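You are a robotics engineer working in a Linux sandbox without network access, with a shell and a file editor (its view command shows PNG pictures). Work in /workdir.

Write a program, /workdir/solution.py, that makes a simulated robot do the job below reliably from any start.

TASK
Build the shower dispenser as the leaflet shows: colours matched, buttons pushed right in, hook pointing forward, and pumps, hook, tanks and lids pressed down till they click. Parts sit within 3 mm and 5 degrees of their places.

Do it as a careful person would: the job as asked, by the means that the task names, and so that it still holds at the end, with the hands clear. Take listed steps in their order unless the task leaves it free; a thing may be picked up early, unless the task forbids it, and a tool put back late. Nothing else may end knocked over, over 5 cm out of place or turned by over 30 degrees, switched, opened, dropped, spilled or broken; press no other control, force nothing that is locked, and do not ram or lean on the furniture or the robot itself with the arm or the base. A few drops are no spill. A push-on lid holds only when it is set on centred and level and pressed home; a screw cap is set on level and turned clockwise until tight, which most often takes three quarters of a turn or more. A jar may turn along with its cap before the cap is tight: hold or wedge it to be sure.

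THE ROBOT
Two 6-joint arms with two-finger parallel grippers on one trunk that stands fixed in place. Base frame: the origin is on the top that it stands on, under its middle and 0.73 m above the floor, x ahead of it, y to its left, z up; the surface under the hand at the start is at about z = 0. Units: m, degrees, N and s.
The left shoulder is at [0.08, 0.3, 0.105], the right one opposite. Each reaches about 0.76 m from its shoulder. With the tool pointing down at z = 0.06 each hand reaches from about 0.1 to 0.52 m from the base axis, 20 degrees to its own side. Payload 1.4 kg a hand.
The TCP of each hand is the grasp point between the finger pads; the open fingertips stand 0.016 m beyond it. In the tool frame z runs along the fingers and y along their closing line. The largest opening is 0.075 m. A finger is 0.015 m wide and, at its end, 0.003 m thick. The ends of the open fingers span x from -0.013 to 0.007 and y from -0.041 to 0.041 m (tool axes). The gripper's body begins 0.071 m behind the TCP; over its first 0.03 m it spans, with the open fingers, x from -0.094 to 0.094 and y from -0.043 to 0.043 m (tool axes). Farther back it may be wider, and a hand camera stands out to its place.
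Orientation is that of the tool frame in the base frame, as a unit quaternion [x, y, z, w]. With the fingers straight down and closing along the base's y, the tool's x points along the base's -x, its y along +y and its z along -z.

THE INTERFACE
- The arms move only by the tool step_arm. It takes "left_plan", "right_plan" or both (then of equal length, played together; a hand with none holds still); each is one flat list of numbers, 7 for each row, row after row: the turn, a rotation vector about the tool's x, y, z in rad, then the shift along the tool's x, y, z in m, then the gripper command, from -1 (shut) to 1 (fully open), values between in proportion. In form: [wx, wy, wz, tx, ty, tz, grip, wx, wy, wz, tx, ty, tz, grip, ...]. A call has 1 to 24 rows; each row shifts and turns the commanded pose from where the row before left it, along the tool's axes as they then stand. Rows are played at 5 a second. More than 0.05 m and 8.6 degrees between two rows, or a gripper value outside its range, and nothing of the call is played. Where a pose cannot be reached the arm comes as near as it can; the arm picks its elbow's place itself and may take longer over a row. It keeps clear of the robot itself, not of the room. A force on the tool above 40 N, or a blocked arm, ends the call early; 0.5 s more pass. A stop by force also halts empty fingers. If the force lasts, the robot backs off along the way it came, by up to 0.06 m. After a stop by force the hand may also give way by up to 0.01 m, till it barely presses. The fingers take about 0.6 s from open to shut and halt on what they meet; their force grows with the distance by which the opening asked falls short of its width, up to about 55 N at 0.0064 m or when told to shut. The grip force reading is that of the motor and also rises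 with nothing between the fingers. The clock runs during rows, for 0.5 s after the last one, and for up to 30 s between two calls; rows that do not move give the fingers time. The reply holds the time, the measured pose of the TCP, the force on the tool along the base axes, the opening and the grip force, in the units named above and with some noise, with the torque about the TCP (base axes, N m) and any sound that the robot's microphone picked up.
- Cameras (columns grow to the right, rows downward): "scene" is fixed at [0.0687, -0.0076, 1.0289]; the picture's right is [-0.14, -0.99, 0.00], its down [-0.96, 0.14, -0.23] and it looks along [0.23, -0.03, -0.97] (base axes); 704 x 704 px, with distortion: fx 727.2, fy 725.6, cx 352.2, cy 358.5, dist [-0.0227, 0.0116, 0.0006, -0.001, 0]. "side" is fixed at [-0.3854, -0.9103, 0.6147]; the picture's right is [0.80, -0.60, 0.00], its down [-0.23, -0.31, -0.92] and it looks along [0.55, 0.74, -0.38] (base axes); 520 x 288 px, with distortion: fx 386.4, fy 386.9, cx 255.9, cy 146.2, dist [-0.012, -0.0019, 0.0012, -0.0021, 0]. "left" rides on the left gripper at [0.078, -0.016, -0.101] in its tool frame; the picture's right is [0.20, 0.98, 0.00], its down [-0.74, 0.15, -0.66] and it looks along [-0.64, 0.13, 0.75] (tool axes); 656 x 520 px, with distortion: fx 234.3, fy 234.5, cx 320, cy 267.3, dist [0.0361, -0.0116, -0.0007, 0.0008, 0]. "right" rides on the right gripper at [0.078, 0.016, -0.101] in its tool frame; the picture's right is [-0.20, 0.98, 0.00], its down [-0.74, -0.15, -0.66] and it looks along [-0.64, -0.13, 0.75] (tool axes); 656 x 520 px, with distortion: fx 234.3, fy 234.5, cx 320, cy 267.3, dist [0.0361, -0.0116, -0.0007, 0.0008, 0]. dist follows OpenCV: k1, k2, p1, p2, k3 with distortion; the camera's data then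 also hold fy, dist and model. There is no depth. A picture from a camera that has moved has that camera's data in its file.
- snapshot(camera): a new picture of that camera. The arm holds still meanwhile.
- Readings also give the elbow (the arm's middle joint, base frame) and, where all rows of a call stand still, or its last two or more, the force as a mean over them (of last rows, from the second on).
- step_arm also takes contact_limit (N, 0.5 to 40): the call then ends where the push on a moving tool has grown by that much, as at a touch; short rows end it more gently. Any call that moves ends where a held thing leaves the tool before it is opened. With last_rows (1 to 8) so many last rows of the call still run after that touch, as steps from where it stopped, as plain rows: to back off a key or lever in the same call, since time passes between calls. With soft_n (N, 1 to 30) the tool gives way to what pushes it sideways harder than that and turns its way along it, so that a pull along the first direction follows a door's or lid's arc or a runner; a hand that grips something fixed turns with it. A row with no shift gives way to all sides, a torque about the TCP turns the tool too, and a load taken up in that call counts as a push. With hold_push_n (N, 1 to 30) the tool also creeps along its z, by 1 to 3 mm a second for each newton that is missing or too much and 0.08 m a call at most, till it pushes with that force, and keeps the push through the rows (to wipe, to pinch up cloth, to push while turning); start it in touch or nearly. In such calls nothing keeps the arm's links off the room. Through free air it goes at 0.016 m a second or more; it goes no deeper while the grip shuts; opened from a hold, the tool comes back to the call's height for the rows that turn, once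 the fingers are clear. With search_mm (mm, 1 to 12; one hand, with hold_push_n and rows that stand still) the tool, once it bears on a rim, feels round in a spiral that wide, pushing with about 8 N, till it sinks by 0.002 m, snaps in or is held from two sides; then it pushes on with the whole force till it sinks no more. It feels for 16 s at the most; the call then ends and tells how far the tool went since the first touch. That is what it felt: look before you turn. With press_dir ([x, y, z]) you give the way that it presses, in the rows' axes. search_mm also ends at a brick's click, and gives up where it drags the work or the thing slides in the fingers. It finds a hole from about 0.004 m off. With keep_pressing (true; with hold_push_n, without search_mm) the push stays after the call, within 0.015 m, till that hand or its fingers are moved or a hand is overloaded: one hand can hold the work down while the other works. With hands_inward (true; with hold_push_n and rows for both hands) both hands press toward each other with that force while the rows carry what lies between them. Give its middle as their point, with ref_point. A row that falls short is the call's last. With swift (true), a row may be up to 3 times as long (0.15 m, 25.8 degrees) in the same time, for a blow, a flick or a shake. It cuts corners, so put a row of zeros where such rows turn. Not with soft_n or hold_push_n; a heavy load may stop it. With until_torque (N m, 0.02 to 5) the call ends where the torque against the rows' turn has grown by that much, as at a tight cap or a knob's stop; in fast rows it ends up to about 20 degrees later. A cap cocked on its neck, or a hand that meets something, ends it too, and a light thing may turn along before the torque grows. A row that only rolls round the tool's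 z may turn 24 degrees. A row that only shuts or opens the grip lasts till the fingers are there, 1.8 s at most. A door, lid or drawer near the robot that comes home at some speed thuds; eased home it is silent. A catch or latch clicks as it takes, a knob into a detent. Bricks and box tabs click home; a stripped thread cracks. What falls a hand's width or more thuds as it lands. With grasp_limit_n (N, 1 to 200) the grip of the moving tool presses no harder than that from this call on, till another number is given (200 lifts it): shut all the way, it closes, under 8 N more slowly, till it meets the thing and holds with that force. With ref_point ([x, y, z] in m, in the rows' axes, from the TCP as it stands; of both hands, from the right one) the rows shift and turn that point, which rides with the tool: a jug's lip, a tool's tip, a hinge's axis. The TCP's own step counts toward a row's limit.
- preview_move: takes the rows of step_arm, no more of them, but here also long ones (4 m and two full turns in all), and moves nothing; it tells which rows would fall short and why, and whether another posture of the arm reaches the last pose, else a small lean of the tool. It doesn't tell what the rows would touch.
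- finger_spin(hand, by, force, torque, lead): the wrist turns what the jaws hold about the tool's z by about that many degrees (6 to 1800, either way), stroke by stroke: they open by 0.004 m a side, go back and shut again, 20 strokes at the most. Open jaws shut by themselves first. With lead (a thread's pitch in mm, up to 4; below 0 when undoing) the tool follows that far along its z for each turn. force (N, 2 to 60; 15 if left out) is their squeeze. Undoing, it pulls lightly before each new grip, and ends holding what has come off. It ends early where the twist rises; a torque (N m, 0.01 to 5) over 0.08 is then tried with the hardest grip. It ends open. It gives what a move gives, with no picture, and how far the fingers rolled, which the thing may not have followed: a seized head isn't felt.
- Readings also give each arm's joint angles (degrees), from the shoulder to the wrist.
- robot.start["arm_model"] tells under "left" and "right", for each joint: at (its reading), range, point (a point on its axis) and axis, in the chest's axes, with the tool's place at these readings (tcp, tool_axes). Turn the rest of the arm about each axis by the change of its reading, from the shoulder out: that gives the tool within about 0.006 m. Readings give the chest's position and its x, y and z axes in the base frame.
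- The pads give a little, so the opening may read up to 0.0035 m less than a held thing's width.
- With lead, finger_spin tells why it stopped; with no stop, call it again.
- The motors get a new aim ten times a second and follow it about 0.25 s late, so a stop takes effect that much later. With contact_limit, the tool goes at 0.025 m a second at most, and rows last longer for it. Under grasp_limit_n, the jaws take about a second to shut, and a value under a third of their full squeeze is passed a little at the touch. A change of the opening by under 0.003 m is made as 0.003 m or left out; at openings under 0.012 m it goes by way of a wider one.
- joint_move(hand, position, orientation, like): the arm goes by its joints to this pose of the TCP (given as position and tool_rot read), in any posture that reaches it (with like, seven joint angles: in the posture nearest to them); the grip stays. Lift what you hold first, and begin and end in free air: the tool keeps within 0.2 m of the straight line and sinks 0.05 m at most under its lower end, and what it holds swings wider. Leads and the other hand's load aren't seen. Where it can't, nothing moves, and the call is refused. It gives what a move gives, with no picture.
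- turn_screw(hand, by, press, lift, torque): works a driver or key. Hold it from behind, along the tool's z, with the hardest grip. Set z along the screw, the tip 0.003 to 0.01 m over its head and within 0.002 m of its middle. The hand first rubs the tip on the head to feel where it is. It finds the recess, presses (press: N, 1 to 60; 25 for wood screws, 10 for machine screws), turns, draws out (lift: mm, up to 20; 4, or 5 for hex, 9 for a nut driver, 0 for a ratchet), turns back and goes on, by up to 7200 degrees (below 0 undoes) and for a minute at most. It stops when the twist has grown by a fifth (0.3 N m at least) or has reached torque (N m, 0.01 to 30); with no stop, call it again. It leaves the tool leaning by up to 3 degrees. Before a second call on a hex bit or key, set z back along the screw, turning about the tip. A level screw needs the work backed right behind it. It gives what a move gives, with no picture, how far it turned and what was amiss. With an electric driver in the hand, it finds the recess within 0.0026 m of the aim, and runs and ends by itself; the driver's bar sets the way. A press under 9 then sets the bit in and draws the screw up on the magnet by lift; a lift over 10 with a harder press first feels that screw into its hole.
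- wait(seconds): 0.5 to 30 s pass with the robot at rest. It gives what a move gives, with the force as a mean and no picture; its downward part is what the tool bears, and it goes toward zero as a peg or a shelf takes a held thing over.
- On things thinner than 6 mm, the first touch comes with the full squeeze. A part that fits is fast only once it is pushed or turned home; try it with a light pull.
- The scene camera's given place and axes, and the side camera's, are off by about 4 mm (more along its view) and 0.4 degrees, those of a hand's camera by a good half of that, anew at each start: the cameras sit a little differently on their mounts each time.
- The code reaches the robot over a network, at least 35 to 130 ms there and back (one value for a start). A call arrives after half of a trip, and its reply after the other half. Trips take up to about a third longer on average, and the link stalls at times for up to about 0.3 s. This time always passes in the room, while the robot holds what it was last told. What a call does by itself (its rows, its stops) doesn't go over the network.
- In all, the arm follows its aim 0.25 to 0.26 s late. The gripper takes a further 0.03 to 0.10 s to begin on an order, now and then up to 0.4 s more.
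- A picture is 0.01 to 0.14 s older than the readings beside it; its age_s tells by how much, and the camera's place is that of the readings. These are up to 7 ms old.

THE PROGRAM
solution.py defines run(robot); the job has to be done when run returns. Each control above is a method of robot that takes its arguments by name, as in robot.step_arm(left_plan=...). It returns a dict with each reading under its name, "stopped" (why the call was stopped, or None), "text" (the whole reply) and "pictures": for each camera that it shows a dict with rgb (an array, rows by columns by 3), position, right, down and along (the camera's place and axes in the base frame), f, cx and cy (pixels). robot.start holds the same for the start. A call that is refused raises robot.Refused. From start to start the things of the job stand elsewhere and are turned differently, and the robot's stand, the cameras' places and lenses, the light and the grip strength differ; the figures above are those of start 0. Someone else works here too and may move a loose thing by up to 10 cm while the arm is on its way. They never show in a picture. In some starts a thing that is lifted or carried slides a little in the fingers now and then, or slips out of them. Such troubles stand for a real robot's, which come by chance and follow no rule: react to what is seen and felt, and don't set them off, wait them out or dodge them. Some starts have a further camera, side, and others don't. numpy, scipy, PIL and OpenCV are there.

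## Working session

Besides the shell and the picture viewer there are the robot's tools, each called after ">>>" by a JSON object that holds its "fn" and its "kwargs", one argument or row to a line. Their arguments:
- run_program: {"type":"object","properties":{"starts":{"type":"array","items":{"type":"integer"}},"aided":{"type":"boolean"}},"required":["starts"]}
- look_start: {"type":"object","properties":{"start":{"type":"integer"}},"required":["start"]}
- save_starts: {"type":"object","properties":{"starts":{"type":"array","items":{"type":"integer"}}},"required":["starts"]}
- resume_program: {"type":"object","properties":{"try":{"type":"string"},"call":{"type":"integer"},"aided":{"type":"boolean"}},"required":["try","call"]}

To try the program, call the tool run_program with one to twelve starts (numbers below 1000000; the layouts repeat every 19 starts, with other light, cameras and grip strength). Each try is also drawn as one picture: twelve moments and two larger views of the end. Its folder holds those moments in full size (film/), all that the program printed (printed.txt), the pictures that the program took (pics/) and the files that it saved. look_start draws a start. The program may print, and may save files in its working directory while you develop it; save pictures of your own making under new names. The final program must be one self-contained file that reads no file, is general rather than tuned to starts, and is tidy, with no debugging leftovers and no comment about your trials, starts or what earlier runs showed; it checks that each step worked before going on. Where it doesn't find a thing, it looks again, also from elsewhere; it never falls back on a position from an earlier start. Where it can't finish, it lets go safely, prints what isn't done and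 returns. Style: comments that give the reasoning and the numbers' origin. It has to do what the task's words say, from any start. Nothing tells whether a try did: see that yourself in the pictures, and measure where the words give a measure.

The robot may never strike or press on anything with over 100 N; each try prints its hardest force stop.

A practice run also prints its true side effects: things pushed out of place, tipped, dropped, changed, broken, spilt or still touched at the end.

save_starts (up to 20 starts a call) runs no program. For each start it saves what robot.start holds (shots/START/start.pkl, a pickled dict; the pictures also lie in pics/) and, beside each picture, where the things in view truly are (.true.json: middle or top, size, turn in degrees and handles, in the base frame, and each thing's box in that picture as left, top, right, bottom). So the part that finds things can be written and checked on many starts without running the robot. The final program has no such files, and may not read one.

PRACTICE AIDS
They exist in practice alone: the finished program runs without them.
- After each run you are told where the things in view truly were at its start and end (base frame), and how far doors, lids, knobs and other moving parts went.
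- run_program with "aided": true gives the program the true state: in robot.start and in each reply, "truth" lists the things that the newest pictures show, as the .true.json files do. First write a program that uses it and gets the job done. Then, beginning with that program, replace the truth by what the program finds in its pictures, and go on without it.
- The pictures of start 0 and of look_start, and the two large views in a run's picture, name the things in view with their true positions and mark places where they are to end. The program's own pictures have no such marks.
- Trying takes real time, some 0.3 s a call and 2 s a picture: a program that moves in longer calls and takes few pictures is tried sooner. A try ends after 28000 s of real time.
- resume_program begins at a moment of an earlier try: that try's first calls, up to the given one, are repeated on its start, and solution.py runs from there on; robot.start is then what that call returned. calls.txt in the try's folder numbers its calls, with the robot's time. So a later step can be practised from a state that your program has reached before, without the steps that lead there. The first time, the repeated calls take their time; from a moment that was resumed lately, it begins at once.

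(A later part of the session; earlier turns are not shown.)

```bash
cd /workdir && cat src/f_bench.py src/g_arm.py
```

```text
# --------------------------------------------------------------------------
# The bench: where everything is, as far as the pictures have shown it.
# --------------------------------------------------------------------------

BODY, LEAFLET = body_shape(), leaflet_shape()
LEAFLET_LEAN = about(Y, 30 * DEG)
BOARD = ([-136, -347, 0], [144, 373, BOARD_TOP])
# The robot's own foot plates and columns, and the foot of the camera's pole.
POLE = box([-250, -70, 130], [20, 70, 600])
STANDS = [box([-80, -55, 0], [52, 55, 130])] + [
    box([x0, 300 * side - wide, 0], [x1, 300 * side + wide, z]) for side in (1, -1)
    for x0, x1, wide, z in ((20, 100, 102, 6), (15, 105, 45, 110))]
LEVEL = spread([0.3, 0.3, 4], [3, 3, 0.3])  # how unsure a part is that lies flat,
TIPPED = spread([9, 9, 4], [3, 3, 4])       # and one that may lean on something
FOUND = 0.42                                # true fits score 0.5 to 0.9, false ones under 0.35


def box_corners(pose, half):
    return carry(pose, block(-half, half))


class Bench:
    def __init__(self):
        self.body, self.leaflet, self.clutter = None, None, []
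        self.parts = [Part(PUMP) for _ in COLOURS] + [Part(HOOK)] + [
            Part(kind, colour) for kind in (BUTTON, TANK, LID) for colour in COLOURS]

    # ----- What is where

    def others(self, *without):
        return [part for part in self.parts if part.pose is not None and part not in without]

    def ground(self):
        return [box([-500, -900, -50], [900, 900, 0]), box(*BOARD, self.body)]

    def fixtures(self):
        body = [([FRONT, -111, 0], [40.5, 111, DECK]), ([36.5, -85, 0], [40.5, 107, PLATE_TOP]),
                ([-52, 88, 0], [53, 122, 20]), ([-52, -122, 0], [53, -88, 20])]  # the last two: its jig
        if self.leaflet is None:  # then all that is behind the board is kept clear
            leaflet = box([0, -400, 0], [150, 400, 304], self.body @ shift(0.16 * X) @ LEAFLET_LEAN)
        else:
            leaflet = box([0, -210, 0], [150, 210, 304], self.leaflet)
        return [box(*corners, self.body) for corners in body] + [leaflet, POLE] + STANDS + self.clutter

    def obstacles(self, *without):
        """Every box, the table and the board first."""
        return self.ground() + self.fixtures() + [one for part in self.others(*without)
                                                  for one in part.boxes()]

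    def solids(self, *without):
        """What may hide a part."""
        return placed(BODY, self.body) + [one for part in self.others(*without)
                                          for one in placed(part.shape, part.pose)]

    def height(self, points):
        """Of the ground under these points."""
        local = carry(inverse(self.body), np.atleast_2d(points))[:, :2] / MM
        return ((local > BOARD[0][:2]) & (local < BOARD[1][:2])).all(1) * BOARD_TOP * MM

    def seats(self, part):
        """The free places where this part belongs."""
        columns = [BAY[part.colour]] if part.colour else BAY.values() if part.kind is PUMP else [0]
        seats = [self.body @ shift(part.kind.seat + y * MM * Y) for y in columns]
        taken = [other.seat for other in self.parts if other.seat is not None and other is not part]
        return [seat for seat in seats if not any(np.allclose(seat, one) for one in taken)]

    # ----- Finding things

    def find_body(self, view):
        """Its pink stripe is tried on every pink patch of about that size."""
        stripe, fits = np.array([-29.5, BAY["pink"], DECK]) * MM, []
        for points, area in view.blobs("pink", stripe[2], np.ones(view.size[::-1], np.uint8)):
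            if 200 < area / MM ** 2 < 1200:
                poses = shift(points.mean(0)) @ turns(120) @ shift(-stripe)
                fits += [fit([view], BODY, pose, spread([0.1, 0.1, 2], [4, 4, 3]))
                         for pose in sweep(view, BODY, poses, (6 * MM, 6 * MM))[:1]]
        best = max(fits, key=lambda one: one.score, default=None)
        if best is not None and best.score > FOUND:
            heading = np.arctan2(best.pose[1, 0], best.pose[0, 0])
            self.body = shift(best.pose[:3, 3] * [1, 1, 0]) @ about(Z, heading)
        return self.body is not None

    def locate(self, view, sigma, frame):
        """Correct a view's pose by the body and the parts that are home in it."""
        shape = Shape.joined([(BODY, np.eye(4))] + [(part.shape, inverse(self.body) @ part.pose)
                                                    for part in self.parts if part.home])
        loose = [one for part in self.others() if not part.home for one in placed(part.shape, part.pose)]
        return fit([view], shape, self.body, sigma, frame, loose)

    def find_surroundings(self, view):
        """The leaflet, somewhere behind the board, and the cloth beside it."""
        poses = self.body @ shift(0.18 * X) @ about(Z, np.arange(-24, 25, 2) * DEG) @ LEAFLET_LEAN
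        fits = [fit([view], LEAFLET, pose, spread([0.1, 0.5, 1.5], [5, 5, 0.3]), solids=self.solids())
                for pose in sweep(view, LEAFLET, poses, (0.06, 0.18), self.solids())[:2]]
        best = max(fits, key=lambda one: one.score, default=None)
        if best is not None and best.score > 0.3:
            self.leaflet = best.pose
        for points, area in view.blobs("yellow", 0.025, self.work_area(view)):
            if area > 0.06 ** 2:
                middle, size, angle = cv2.minAreaRect(points[:, :2].astype(np.float32))
                # Its ragged, soft fringe may be brushed; the heap is up to 7 cm high.
                self.clutter.append((shift([*middle, 0.03]) @ about(Z, angle * DEG),
                                     np.r_[np.multiply(size, 0.4), 0.03]))

    def work_area(self, view):
        middle = self.body[1, 3]
        return view.outline(block([0.03, middle - 0.62, 0], [0.68, middle + 0.62, 0.001]))

    def unexplained(self, view):
        """The pixels of the work area that no known thing covers."""
        known = [box_corners(*one) for one in self.fixtures()[:2] + STANDS[1:]]
        known += [part.corners() for part in self.others()]
        if self.leaflet is not None:
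            known.append(carry(self.leaflet, LEAFLET.corners))
        covered = np.max([view.outline(corners) for corners in known], 0)
        return self.work_area(view) & (1 - cv2.dilate(covered, np.ones((3, 3), np.uint8)))

    def lay(self, view, part, pose):
        """Move a pose along the line of sight until the part just touches the ground."""
        ray = pose[:3, 3] - view.pose[:3, 3]
        points = carry(pose, np.vstack([part.shape.points, part.shape.corners]))
        return shift(ray * (self.height(points) - points[:, 2]).max() / min(ray[2], -0.03)) @ pose

    def level(self, view, part, guess):
        """The pose nearest to a guess in which a part lies flat, along the line of sight."""
        kind = part.kind
        ups = np.array([rest[2, :3] @ twin[:3, :3].T for rest, _ in kind.rests for twin in kind.twins])
        up = guess[:3, :3] @ ups[(ups @ guess[2, :3]).argmax()]
        righting = spin(unit(np.cross(up, Z)) * np.arccos(min(up[2], 1)))
        flat = shift(guess[:3, 3]) @ righting @ rigid(guess[:3, :3])
        rise = self.height(flat[:3, 3])[0] - carry(flat, part.shape.corners)[:, 2].min()
        ray = flat[:3, 3] - view.pose[:3, 3]
        return shift(ray * rise / min(ray[2], -0.03)) @ flat

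    def refit(self, view, part, guess):
        """Fit a loose part near a guess: lying flat, unless leaning explains it better."""
        solids, balls = self.solids(part), part.kind.balls
        flat = fit([view], part.shape, self.level(view, part, guess), LEVEL, solids=solids)
        astride = np.ptp(self.height(carry(flat.pose, part.shape.corners))) > 0
        touching = box_gaps(carry(flat.pose, balls[:, :3]), balls[:, 3], self.obstacles(part)[2:]).min() < 0
        if not astride and not touching:
            return flat
        tipped = fit([view], part.shape, guess, TIPPED, solids=solids)
        laid = self.lay(view, part, tipped.pose) if astride else tipped.pose
        tipped = fit([view], part.shape, laid, spread(2, [1.5, 1.5, 0.7]), solids=solids)
        # A part across the board's edge is as likely to lean as not.
        return tipped if tipped.score > flat.score + (0.03 if astride else 0.12) else flat

    def candidates(self, view, part, allowed):
        """Fits of a part to the unexplained patches of its colour, likeliest first."""
        kind, solids, fits = part.kind, self.solids(part), []
        look = part.colour or ("black" if kind is PUMP else "grey")
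        face = np.prod(np.sort(2 * kind.half)[1:])
        # Pale wood is nearly grey, so patches of the hook must be grey beyond doubt.
        for points, area in view.blobs(look, BOARD_TOP * MM + kind.half.min(), allowed,
                                       0.75 if kind is HOOK else 0.5):
            if not 0.08 < area / face < 6:
                continue
            span = np.minimum(np.ptp(points[:, :2], axis=0) / 3 + kind.half.max() / 2, 0.055)
            under = self.height(points.mean(0))[0]
            for number, (rest, period) in enumerate(kind.rests):
                poses = kind.lying(rest, period, 10)
                spot = view.at_height(view.project(points.mean(0)), under + poses[0, 2, 3])[0]
                for pose in sweep(view, part.shape, shift([*spot[:2], under]) @ poses, span, solids)[:2]:
                    found = fit([view], part.shape, pose, LEVEL, solids=solids)
                    found.score -= 0.05 * (number >= kind.usual)
                    fits.append(found)
        return sorted(fits, key=lambda one: -one.merit)

    def find_parts(self, view):
        """Look for the parts that have no place. Large ones go first and hide their pixels."""
        tried = {}
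        for part in sorted(self.parts, key=lambda part: -part.kind.half.prod()):
            if part.pose is not None or part.held:
                continue
            allowed = self.unexplained(view)
            if part.name not in tried:
                tried[part.name] = self.candidates(view, part, allowed)
            fits = [one for one in tried[part.name] if one.count > 12
                    and sample(allowed, view.project(one.pose[None, None, :3, 3])).all()]
            fits = [self.refit(view, part, one.pose) for one in fits[:3] if one.merit >= 0.7 * fits[0].merit]
            best = max(fits, key=lambda one: one.merit, default=None)
            if best is not None and best.score > FOUND and best.merit > 8:
                part.pose = best.pose
            part.debug = [round(one.score, 2) for one in fits]

    def review(self, view, close):
        """Check the loose parts in plain sight. Returns those that are nowhere in this view."""
        doubtful = {}
        for part in [part for part in self.others() if part.seat is None]:
            sight = view.sees(carry(part.pose, part.shape.points), self.solids(part)).mean()
            if sight < 0.6 or close and length(part.pose[:3, 3] - view.pose[:3, 3]) > 0.28:
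                continue
            # Only from close by can a button's 38 mm be told from its 36 mm.
            guesses = turns(4)[:2 if close and part.kind is BUTTON else 1]
            found = max((self.refit(view, part, part.pose @ turn) for turn in guesses),
                        key=lambda one: one.score)
            part.debug = found.score
            if found.score < FOUND:
                doubtful[part], part.pose = part.pose, None
            elif close or apart(found.pose, part.pose)[0] > 5 * MM:
                part.pose = found.pose
        self.find_parts(view)
        lost = [part for part in doubtful if part.pose is None]
        for part in lost:
            part.pose = doubtful[part]
        return lost


# --------------------------------------------------------------------------
# Driving an arm whose joints have friction and whose readings are off.
# --------------------------------------------------------------------------

READY = np.array([0, -10, 75, 75, 0, 0]) * DEG
PLAY = np.array([0.25, 0.6, 0.5, 0.5, 0.45, 0.38]) * DEG  # friction stops a joint so far short
BACKLASH = np.array([0.17, 0, 0, 0, 0, 0]) * DEG          # the base trails its motor by this
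# What the readings may be off by: each joint, the base's place, and each joint
# once more for the part that changes with the posture.
ERRORS = np.r_[np.array([2, 2, 2, 3, 3, 4]) * DEG, np.array([9, 9, 3]) * MM, np.full(6, 0.2 * DEG)]
UPPER_ARM_BOX = box([-45, -45, -30], [45, 45, 264])


class Trouble(Exception):
    """A step went wrong: the job looks again and plans anew."""


class Arm:
    """Joint angles q are those of the readings; poses are true ones, in the bench's frame."""

    def __init__(self, robot, hand):
        self.robot, self.hand = robot, hand
        self.stand = np.array([0.06, 0.3 * SIDE[hand], 0.105])
        self.parked = READY + [100 * DEG * SIDE[hand], 0, 0, 0, 0, 0]
        self.take(robot.start)
        self.mount = inverse(forward(self.stand, self.q)) @ given_pose(robot.start["pictures"][hand])
        self.errors, self.doubt, self.seen_at = np.zeros(15), np.diag(ERRORS ** 2), self.q
        self.aim, self.wanted = self.q.copy(), self.q.copy()  # as commanded, and as meant
        self.way, self.play, self.sag = np.zeros(6), PLAY.copy(), np.zeros(6)
        self.opening = FULL_GAP
        # What it holds, how wide that is, and the tool's pose in that part's frame.
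        self.part, self.width, self.grasp = None, None, None

    # ----- Where it is

    def take(self, reply):
        def read(name):
            return reply[f"{self.hand}_{name}"]
        turn = Rotation.from_quat(read("tool_rot")).as_matrix()
        self.q = solve(self.stand, rigid(turn, read("position")))
        self.gap, self.force = read("finger_gap"), np.array(read("wrist_force"))

    @property
    def base(self):
        return self.stand + self.errors[6:9]

    @property
    def offset(self):
        return self.errors[:6] + self.errors[9:]

    def tool(self):
        return forward(self.base, self.q + self.offset - BACKLASH * self.way)

    def solve(self, poses):
        return solve(self.base, poses) - self.offset

    def load(self):
        """The balls of what it holds, in the tool frame."""
        if self.part is None:
            return NO_LOAD
        balls = self.part.kind.balls
        return np.c_[carry(inverse(self.grasp), balls[:, :3]), balls[:, 3]]

    def gaps(self, q, gap, boxes, load=NO_LOAD):
        """Between the arm, with a load, and each box; last, its own upper arm."""
        points, radii = arm_balls(self.base, q + self.offset, gap, load)
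        front = len(HAND_BALLS) + len(load)
        upper = links(self.base, q + self.offset)[0]
        own = box_gaps(carry(inverse(upper), points[..., :front, :]), radii[:front], [UPPER_ARM_BOX])
        return np.concatenate([box_gaps(points, radii, boxes), own], -1)

    def outline(self):
        """Boxes round this arm, for the other one to keep clear of."""
        upper, fore, _, tool = links(self.base, self.q + self.offset)
        return [box([-50, -50, -40], [50, 50, 310], upper), box([-50, -50, 0], [50, 50, 330], fore),
                box([-100, -60, -210], [100, 60, 20], tool)]

    # ----- Learning its errors (a Kalman filter)

    def slopes(self):
        """The tool's twist for a change of each error."""
        joints = jacobian(self.q + self.offset)
        return np.hstack([joints, np.vstack([np.zeros((3, 3)), self.tool()[:3, :3].T]), joints])

    def uncertainty(self):
        """Of the tool's pose. What was learnt of another posture fades within some 25 degrees."""
        keep = np.r_[np.ones(9), np.full(6, np.exp(-length(self.q - self.seen_at) / (25 * DEG)))]
        self.errors, self.seen_at = self.errors * keep, self.q
        self.doubt = self.doubt * np.outer(keep, keep) + np.diag((1 - keep ** 2) * ERRORS ** 2)
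        return np.sqrt(np.diag(self.slopes() @ self.doubt @ self.slopes().T))

    def learn(self, tool, weight):
        """Take in where a picture puts the tool."""
        # Edge samples err alike, so the fit is half as sure as it reckons.
        noise = 4 * np.linalg.inv(weight + np.diag(spread(20, 100) ** -2.0)) + np.diag(spread(0.03, 0.1) ** 2)
        before = self.errors
        for _ in range(3):
            slopes = self.slopes()
            gain = self.doubt @ slopes.T @ np.linalg.inv(slopes @ self.doubt @ slopes.T + noise)
            miss = untwist(inverse(self.tool()) @ tool) + slopes @ (self.errors - before)
            self.errors = before + gain @ miss
        self.doubt = self.doubt - gain @ slopes @ self.doubt

    # ----- Moving

    def send(self, aims, **options):
        """Play commanded joint angles as rows; returns the last reply."""
        chain = [self.aim]
        for aim in aims:  # rows may be 0.05 m and 8.6 degrees long
            far, turn = apart(forward(self.stand, chain[-1]), forward(self.stand, aim))
            chain += list(np.linspace(chain[-1], aim, int(max(far / 0.046, turn / (8 * DEG))) + 2)[1:])
        poses = forward(self.stand, chain)
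        rows = np.c_[untwist(inverse(poses[:-1]) @ poses[1:]),
                     np.full(len(chain) - 1, 2 * self.opening / FULL_GAP - 1)]
        for first in range(0, len(rows), 24):
            plan = {f"{self.hand}_plan": rows[first:first + 24].ravel().tolist()}
            reply = self.robot.step_arm(**plan, **options)
            self.take(reply)
            self.aim = chain[min(first + 24, len(rows))]
            if reply["stopped"]:
                self.resume()
                raise Trouble(f"the {self.hand} arm was stopped: {reply['stopped']}")
        return reply

    def resume(self):
        """Go on from where the arm stands, after the robot has moved it by itself."""
        self.aim, self.wanted, self.sag = self.q.copy(), self.q.copy(), np.zeros(6)

    def follow(self, path):
        """Lead each joint by its play, the way it is going, so that it keeps to the path."""
        aims = []
        for q in list(path) + [path[-1]]:
            self.way = np.clip(self.way + (q - self.wanted) / (0.15 * DEG), -1, 1)
            self.wanted = q
            aims.append(q + self.sag + self.way * (self.play + BACKLASH))
        return self.send(aims)

    def travel(self, waypoints):
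        """Straight in the joints, halting at each corner, as the arm lags by a row or more."""
        path = []
        for a, b in zip([self.wanted, *waypoints], waypoints):
            poses = forward(self.stand, np.linspace(a, b, 11))
            far, turn = apart(poses[:-1], poses[1:])
            count = int(10 * max(far.max() / 0.03, turn.max() / (6.5 * DEG))) + 3
            share = np.linspace(0, 1, count + 1)[1:, None]
            path += list(a + (b - a) * (share + share ** 2 * (3 - 2 * share)) / 2) + [b]
        self.follow(path)

    def line(self, start, goal, step):
        """Joint angles along a straight move of the tool."""
        six = untwist(inverse(start) @ goal)
        count = int(max(length(six[3:]) / step, length(six[:3]) / (3 * DEG))) + 1
        path = self.solve(start @ twist(np.linspace(0, 1, count + 1)[:, None] * six))
        if limit_gap(path).min() < -1.5 * DEG:
            raise Trouble(f"the {self.hand} arm cannot reach along a straight move")
        return path

    def glide(self, goal, step=8 * MM):
        return self.follow(self.line(forward(self.base, self.wanted + self.offset), goal, step)[1:])

    def settle(self, goal, back, within):
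        """Come to a pose from `back` of it, again and again until it is met within a distance.

        A joint at rest sticks and then jumps, so small corrections fail. A run-up that
        takes every joint the same way each time ends alike each time, and can be aimed.
        """
        for _ in range(4):
            path = self.line(shift(back) @ goal, goal, 6 * MM)
            last = path[-1] - path[-2]
            way = np.where(abs(last) > 0.1 * DEG, np.sign(last), np.where(self.way < 0, -1, 1))
            lazy = abs(path[-1] - path[0]) < 0.7 * DEG
            start = np.where(lazy, path[-1] - 0.7 * DEG * way, path[0])
            path = np.where(lazy, path[-1], path)
            lead_in = self.line(forward(self.base, self.wanted + self.offset), shift(back) @ goal, 8 * MM)
            self.follow([*lead_in[1:-1], start, start, *path])
            miss = path[-1] + BACKLASH * self.way - self.q
            if abs(miss).max() > 2.5 * DEG:
                raise Trouble(f"the {self.hand} arm is held up")
            self.sag += 0.75 * miss
            self.play = np.clip(self.play + 0.25 * miss * self.way, PLAY / 2, PLAY * 2)
            if apart(self.tool(), goal)[0] < within:
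                break

    def set_fingers(self, gap, **options):
        self.opening = np.clip(gap, 0, FULL_GAP)
        return self.send([self.aim] * 5, **options)
```

```bash
cd /workdir && cat src/h_plan.py src/i_job.py
```

```text
# --------------------------------------------------------------------------
# Planning: which hand takes a part how, and whether it is set down on the way.
# --------------------------------------------------------------------------

OPENING = 7 * MM  # the least by which the fingers open beyond a part
REGRASP = 1.5     # the cost of setting a part down; a plain, roomy grasp costs about 0.3
TIPS = block([-7, -3, 16], [6, 3, 16]) * MM  # corners of the shut fingers' end


def effort(arm, tools, path, gap, boxes):
    """What it costs to take each tool pose through shifts (steps x poses x 3); inf if it can't be."""
    q = arm.solve(shift(path) @ tools)
    margin, cost = limit_gap(q).min(0), np.full(len(tools), np.inf)
    ok = margin > 2 * DEG
    if ok.any():
        gaps = arm.gaps(q[:, ok], np.broadcast_to(gap, ok.shape)[ok], boxes).min(0)
        # The ground's height is surer than the places of things, so it may come nearer.
        ground, things = gaps[:, :2].min(1), gaps[:, 2:].min(1)
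        lean = np.arccos(np.clip(-tools[ok, 2, 2], -1, 1))
        total = (2 * np.exp(-margin[ok] / (6 * DEG)) + 0.6 * (lean / (60 * DEG)) ** 2
                 + 1.5 * np.exp(-abs(ground) / (2 * MM)) + 3 * np.exp(-abs(things) / (3 * MM)))
        cost[ok] = np.where(np.minimum(ground, things) > 0.3 * MM, total, np.inf)
    return cost


def nearby(boxes, point):
    """The ground, and the boxes that a hand at this point, or its arm, could touch."""
    gaps = box_gaps(point[None], 0, boxes)
    return [one for k, (one, gap) in enumerate(zip(boxes, gaps))
            if k < 2 or gap < 0.16 or box_corners(*one)[:, 2].max() > 0.09]


class Station:
    """A pose in which a part is taken up or let go: on the ground, or part way into a seat."""

    def __init__(self, kind, pose, boxes, seated=False):
        self.kind, self.seat, self.pose = kind, None, pose
        self.out, self.lead = Z, np.zeros((0, 3))
        self.ahead = 0 if seated else np.inf  # the cost that is still to come after it
        if seated:
            self.seat, self.out = pose, -pose[:3, :3] @ kind.way
            self.pose = shift(self.out * (kind.travel - kind.carried)) @ pose
            self.lead = self.out * kind.carried + kind.lead @ pose[:3, :3].T
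        self.boxes = nearby(boxes, pose[:3, 3])

    def clear(self, tools):
        """How far a tool must draw back for its fingertips to be 25 mm clear of the part."""
        top = max((box_corners(self.pose @ pose, half) @ self.out).max() for pose, half in self.kind.boxes)
        return np.maximum(top - (carry(tools, TIPS) @ self.out).min(-1) + 25 * MM, 35 * MM)

    def options(self, arm, grasps, widths):
        """Tool poses and their costs, for each grasp and each twin of the part's pose."""
        tools = self.pose @ self.kind.twins @ grasps[:, None]
        # No finger gets under a part, so the fingers close within 20 degrees of level.
        some = (abs(tools[..., 2, 1]) < 0.35) & (tools[..., 2, 2] < 0.1)
        cost = np.full(some.shape, np.inf)
        if some.any():
            back = np.linspace(0, self.clear(tools[some]), 4)[..., None] * self.out
            path = np.vstack([back, self.lead[:, None] + 0 * back[:1]])
            gap = np.broadcast_to(widths[:, None] + OPENING, some.shape)[some]
            cost[some] = effort(arm, tools[some], path, gap, self.boxes)
        return tools, cost

    def costs(self, arms):
        """For each arm and each of the kind's grasps."""
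        return np.array([self.options(arm, self.kind.grasps, self.kind.widths)[1].min(1) for arm in arms])

    def opening(self, arm, tool, width):
        """The gap that leaves the fingers as much room inside as outside, up to 12 mm."""
        q = arm.solve(shift(np.linspace(0, self.clear(tool), 4)[:, None] * self.out) @ tool)
        gaps = np.minimum(width + np.arange(OPENING, 25 * MM, MM), FULL_GAP)
        outside = arm.gaps(q[:, None] + np.zeros((len(gaps), 6)), gaps, self.boxes)
        sound = outside[..., :2].min((0, 2)) > outside[:, 0, :2].min() - 0.5 * MM
        return gaps[(np.minimum(outside[..., 2:].min((0, 2)), (gaps - width) / 2) * sound).argmax()]


class Plan:
    """The cheapest ways for a part to its seat, straight or by free places on the board."""

    def __init__(self, bench, arms, part):
        self.bench, self.arms, self.part, self.kind = bench, arms, part, part.kind
        boxes = bench.obstacles(part)
        self.seats = [Station(self.kind, seat, boxes, True) for seat in bench.seats(part)]
        self.stages = []
        # For each arm and grasp, the cost from holding the part to having it seated.
        self.held = np.min([seat.costs(arms) for seat in self.seats], 0)

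    def places(self):
        """Poses in which the part may lie on the board, at the eight roomiest spots."""
        boxes, balls = self.bench.obstacles(self.part)[2:], self.kind.balls
        grid = np.mgrid[-110:125:10, -320:350:10, 20:21].reshape(3, -1).T
        edge = np.minimum(grid - BOARD[0], BOARD[1] - grid)[:, :2].min(1) * MM
        spots = carry(self.bench.body, grid * MM)
        room = np.minimum(box_gaps(spots[:, None], 0, boxes).min(-1), edge + 20 * MM)
        for _ in range(8):
            spot = spots[room.argmax()]
            room[length(spots - spot) < 0.09] = 0
            for rest, period in self.kind.rests:
                for pose in shift([*spot[:2], BOARD_TOP * MM]) @ self.kind.lying(rest, period, 30):
                    middles = carry(pose, balls[:, :3])
                    if self.bench.height(middles).all() and box_gaps(middles, balls[:, 3], boxes).min() > 8 * MM:
                        yield pose

    def widen(self):
        """Also allow for setting the part down, up to three times."""
        if self.stages:
            return
        boxes = self.bench.obstacles(self.part)
        self.stages = [Station(self.kind, pose, boxes) for pose in self.places()]
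        costs = np.array([stage.costs(self.arms) for stage in self.stages]).reshape(-1, *self.held.shape)
        for _ in range(3):
            ahead = REGRASP + (costs + self.kind.costs + self.held).min((1, 2))
            self.held = np.minimum(self.held, (costs + ahead[:, None, None]).min(0, initial=np.inf))
        for stage, cost in zip(self.stages, ahead):
            stage.ahead = cost

    def pick(self, boxes=None, near=None):
        """The best way to take the part: cost, arm, tool pose, grasp number and station."""
        here = Station(self.kind, self.part.pose, boxes or self.bench.obstacles(self.part))
        tools, costs = (np.array(column) for column in zip(*[
            here.options(arm, self.kind.grasps, self.kind.widths) for arm in self.arms]))
        if near is not None:  # a hand that is there already is worth something
            turn = apart(near.tool(), tools[self.arms.index(near)])[1]
            costs[self.arms.index(near)] -= 0.6 * (turn < 15 * DEG)
        if (costs.min(2) + self.held).min() > REGRASP + 1:
            self.widen()
        costs = costs + (self.kind.costs + self.held)[..., None]
        best = np.unravel_index(costs.argmin(), costs.shape)
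        return costs[best], self.arms[best[0]], tools[best], best[1], here

    def place(self, arm):
        """Where the part goes, as it truly lies in the hand: a station and the part's pose there."""
        for _ in range(2):
            choices = [(station, station.options(arm, arm.grasp[None], np.array([arm.width]))[1][0])
                       for station in self.seats + self.stages]
            station, costs = min(choices, key=lambda one: one[1].min() + min(one[0].ahead, 50))
            if np.isfinite(costs.min()):
                return station, station.pose @ self.kind.twins[costs.argmin()]
            self.widen()
        raise Trouble(f"there is no place for the {self.part.name}")


def press_pose(arm, part, spot, way, boxes):
    """The best pose for the shut fingertips to push on a spot, and its cost."""
    yaw, lean, roll = np.mgrid[0:360:20, 0:90:10, 0:360:30].reshape(3, -1) * DEG
    tools = about(Z, yaw) @ about(Y, np.pi - lean) @ about(Z, roll - yaw)
    slant = np.arccos(np.clip(tools[:, :3, 2] @ way, -1, 1))
    tools, slant = tools[slant < 50 * DEG], slant[slant < 50 * DEG]
    # The corner or edge of the tips that leads is put on the spot.
    corners = carry(tools, TIPS)
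    depth = corners @ way
    weight = np.exp((depth - depth.max(1, keepdims=True)) / (0.7 * MM))
    leading = (corners * weight[..., None]).sum(1) / weight.sum(1, keepdims=True)
    tools = shift(spot - leading - way * (depth.max(1) - leading @ way)[:, None]) @ tools
    stroke = part.kind.travel - part.kind.carried
    path = np.array([-25 * MM, 0, stroke])[:, None, None] * way + np.zeros((len(tools), 3))
    cost = effort(arm, tools, path, 0, nearby(boxes, spot)) + 1.5 * (slant / (45 * DEG)) ** 2
    return cost.min(), tools[cost.argmin()]


# --------------------------------------------------------------------------
# The job.
# --------------------------------------------------------------------------

SQUEEZE = 35  # N
SURE = 0.45  # the body scores 0.6 to 0.9 where it is truly found


class Job:
    def __init__(self, robot):
        self.robot, self.bench, self.rng = robot, Bench(), np.random.default_rng(0)
        self.arms = [Arm(robot, hand) for hand in SIDE]
        self.scene = given_pose(robot.start["pictures"]["scene"])

    # ----- Getting about

    def boxes(self, arm, *without):
        return self.bench.obstacles(*without) + [one for other in self.arms if other is not arm
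                                                 for one in other.outline()]

    def move(self, arm, goal, extra=()):
        boxes, load = self.boxes(arm) + list(extra), arm.load()
        for _ in range(3):
            way = route(arm.wanted, goal, lambda q: arm.gaps(q, arm.opening, boxes, load).min(-1), self.rng)
            if way is not None:
                return arm.travel(way[1:])
        raise Trouble(f"the {arm.hand} arm finds no free way")

    def clear_start(self):
        """The fingers may start round the top of a standing tank: first straight up."""
        for arm in self.arms:
            lifts = arm.solve(shift(np.arange(0, 0.05, 0.005)[:, None] * Z) @ arm.tool())
            arm.follow(lifts[limit_gap(lifts) >= min(limit_gap(arm.q), DEG) - 1e-6])
            arm.travel([READY, arm.parked])

    def viewpoints(self, arm, target, count, extra=()):
        """Postures, unlike each other, that show a point to the hand's camera from 15 to 28 cm."""
        draws = self.rng.normal(size=(8000, 7))
        along = unit(draws[:, :3] * [0.6, 0.6, 0.2] + [0.4, 0, -1])
        right = unit(np.cross(along, draws[:, 3:6]))
        eye = target - along * self.rng.uniform(0.15, 0.28, (len(draws), 1))
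        # The fingers fill the picture's lower half, so the point is put above the middle.
        cameras = rigid(np.stack([right, np.cross(along, right), along], -1), eye) @ about(X, -0.3 + 0.08 * draws[:, 6])
        q = arm.solve(cameras @ inverse(arm.mount))
        q = q[limit_gap(q) > 8 * DEG]
        q = q[arm.gaps(q, arm.opening, self.boxes(arm) + list(extra), arm.load()).min(-1) > 0.03]
        if not len(q):
            return []
        chosen = [q[length(q - np.median(q, 0)).argmin()]]
        while len(chosen) < count:
            chosen.append(q[length((q[:, None] - chosen) * LEVER).min(1).argmax()])
        return chosen

    # ----- Looking

    def picture(self, camera):
        return self.robot.snapshot(camera=camera)["pictures"][camera]

    @staticmethod
    def hold_view(arm, view, tool):
        """Put a hand's view at a pose of its tool, with the fingers and their load in the way."""
        view.pose, view.solids = tool @ arm.mount, placed(finger_shape(arm.gap), tool)
        if arm.part is not None:
            view.solids += placed(arm.part.shape, tool @ inverse(arm.grasp), 3 * MM)

    def register(self, arm, view):
        """Correct what is known of an arm's errors by the bench in its camera's view."""
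        sigma, best = arm.uncertainty(), None
        near = np.clip(1.5 * sigma, spread(0.4, 1.5), spread(1.5, 6))  # how far one fit reaches
        for attempt in range(40 if (sigma > near).any() else 3):
            errors = self.rng.multivariate_normal(np.zeros(15), arm.doubt) * min(attempt / 8, 1)
            tool = arm.tool() @ twist(arm.slopes() @ errors)
            self.hold_view(arm, view, tool)
            found = self.bench.locate(view, near, tool)
            if found.count > 40 and (best is None or found.score > best[0].score):
                best = found, self.bench.body @ inverse(found.pose) @ tool
            if best is not None and best[0].score > SURE + 0.1:
                break
        good = best is not None and best[0].score > SURE
        if good:
            self.hold_view(arm, view, best[1])
            found = self.bench.locate(view, spread(0.5, 2), best[1])
            arm.learn(self.bench.body @ inverse(found.pose) @ best[1], found.weight)
        self.hold_view(arm, view, arm.tool())
        return good

    def look(self, arm):
        view = View(self.picture(arm.hand), arm.mount)
        if arm.part is not None:
            self.find_in_hand(arm, view)
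        self.register(arm, view)
        return view

    def find_in_hand(self, arm, view):
        """Between flat pads a part can only slide, and turn about the closing line."""
        view.pose, view.solids = arm.mount, placed(finger_shape(arm.gap), np.eye(4))
        best = None
        for sigma in [spread([1, 3, 1], [1.5, 0.5, 1.5])] + [spread([2, 12, 2], [6, 0.5, 6])] * 4:
            guess = inverse(arm.grasp) if best is None else best.pose
            found = fit([view], arm.part.shape, guess, sigma, shift(PAD * Z))
            if best is None or found.score > best.score + 0.05:
                best = found
            if best.score > SURE + 0.05:
                break
        self.debug = best
        if best.score > 0.3:
            arm.grasp = inverse(best.pose)

    def calibrate(self, arm):
        """Find the camera's place by the fingers, then the arm's errors by the body."""
        # Until then the hand may be 3 cm off, so it stays above the tallest part.
        aloft, good = [box([100, -900, 0], [900, 900, 125])], 0
        mount, fingers = arm.mount, []
        for q in self.viewpoints(arm, self.bench.body[:3, 3] + 0.05 * Z, 8, aloft):
            self.move(arm, q, aloft)
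            picture = self.picture(arm.hand)
            fingers.append(View(picture, mount))
            found = fit(fingers, finger_shape(arm.gap), np.eye(4), spread(0.25, [1.7, 1.7, 3]), mount)
            arm.mount = inverse(found.pose) @ mount
            good += self.register(arm, View(picture, mount))
            if good == 4:
                return self.move(arm, arm.parked, aloft)
        raise Trouble(f"the {arm.hand} camera does not find the dispenser body")

    def scene_view(self):
        return View(self.picture("scene"), self.scene)

    def begin(self):
        self.clear_start()
        for _ in range(3):
            view = self.scene_view()
            if self.bench.find_body(view):
                break
        else:
            raise Trouble("the dispenser body is not to be seen")
        # The body, standing level on the table, fixes the frame that all else is measured in.
        found = self.bench.locate(view, spread(0.5, [5, 5, 8]), view.pose)
        self.scene = view.pose = self.bench.body @ inverse(found.pose) @ view.pose
        self.bench.find_surroundings(view)
        for arm in self.arms:
            self.calibrate(arm)

    def park(self, but=None):
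        for arm in self.arms:
            if arm is not but and abs(arm.wanted - arm.parked).max() > DEG:
                self.move(arm, arm.parked)

    def survey(self):
        self.park()
        self.bench.review(self.scene_view(), False)

    # ----- Taking and putting

    def hover(self, arm, station, tool, load=NO_LOAD):
        """How far over a pose the arm has room to come and go."""
        heights = station.clear(tool) + np.arange(0, 0.1, 0.01)
        q = arm.solve(shift(heights[:, None] * station.out) @ tool)
        within = np.minimum.accumulate(limit_gap(q)) > 2 * DEG
        within[0] = True
        room = arm.gaps(q[within], arm.opening, station.boxes, load).min(-1)
        return heights[np.minimum(room, 20 * MM).argmax()]

    def fetch(self, plan):
        """Bring a hand over the part, look again, and plan again until the hand is in place."""
        part, arm = plan.part, None
        for looks in range(5):
            cost, chosen, tool, number, here = plan.pick(near=arm)
            if not np.isfinite(cost):
                raise Trouble(f"there is no way to take the {part.name}")
            width = part.kind.widths[number]
            far, turn = apart(shift(here.clear(tool) * Z) @ tool, chosen.tool())
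            aside = length((tool[:3, 3] - chosen.tool()[:3, 3])[:2])
            if chosen is arm and aside < 15 * MM and turn < 15 * DEG:
                break
            arm = chosen
            self.park(but=arm)
            arm.opening = here.opening(arm, tool, width)
            self.move(arm, arm.solve(shift(self.hover(arm, here, tool) * Z) @ tool))
            if part in self.bench.review(self.look(arm), True):
                part.pose = None
                raise Trouble(f"the {part.name} is not where it was")
        else:
            raise Trouble(f"the {part.name} looks different each time")

        arm.opening = here.opening(arm, tool, width)
        arm.settle(shift((here.clear(tool) - 15 * MM) * Z) @ tool, 15 * MM * Z, MM)
        arm.glide(tool, 6 * MM)
        miss = untwist(inverse(tool) @ arm.tool())
        arm.set_fingers(0, grasp_limit_n=SQUEEZE)
        arm.set_fingers(0)
        if not -5 * MM < arm.gap - width < 2 * MM:
            arm.set_fingers(here.opening(arm, tool, width))
            arm.glide(shift(here.clear(tool) * Z) @ tool)
            raise Trouble(f"the fingers did not close on the {part.name}")
        # The pads centre and square the part, so only the rest of the miss stays.
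        arm.grasp = inverse(part.pose) @ tool @ twist(miss * [0, 1, 0, 1, 0, 1])
        arm.part, arm.width, part.held, part.pose = part, width, True, None
        arm.glide(shift(self.hover(arm, here, tool, arm.load()) * Z) @ tool)
        self.look(arm)
        return arm

    def let_go(self, arm, station):
        part, tool = arm.part, arm.tool()
        part.pose, part.held, arm.part = tool @ inverse(arm.grasp), False, None
        aimed = forward(arm.base, arm.wanted + arm.offset)
        arm.set_fingers(arm.width + OPENING)
        arm.opening = station.opening(arm, tool, arm.width)
        arm.glide(shift(self.hover(arm, station, tool) * station.out) @ aimed, 6 * MM)

    def set_down(self, arm, station, pose):
        part, tool = arm.part, pose @ arm.grasp
        self.move(arm, arm.solve(shift(self.hover(arm, station, tool, arm.load()) * Z) @ tool))
        self.look(arm)
        tool = pose @ arm.grasp
        arm.settle(shift(8 * MM * Z) @ tool, 15 * MM * Z, MM)
        arm.glide(shift(-MM * Z) @ tool, 3 * MM)
        self.let_go(arm, station)
        part.pose = pose

    def insert(self, arm, station, pose):
        part, kind = arm.part, arm.part.kind
        gate = shift(station.out * (kind.carried + 3 * MM)) @ pose
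        self.move(arm, arm.solve(shift(station.lead[-1]) @ pose @ arm.grasp))
        self.look(arm)
        for lead in station.lead[-2::-1]:
            arm.glide(shift(lead) @ pose @ arm.grasp)
        back = station.lead[0] - station.out * (kind.carried + 3 * MM)
        for _ in range(3):
            arm.settle(gate @ arm.grasp, back * 14 * MM / length(back), 0.5 * MM)
            self.look(arm)
            far, turn = apart(arm.tool() @ inverse(arm.grasp), gate)
            if far < 0.8 * MM and turn < 1.5 * DEG:
                break
        self.push_in(arm, station, pose)
```

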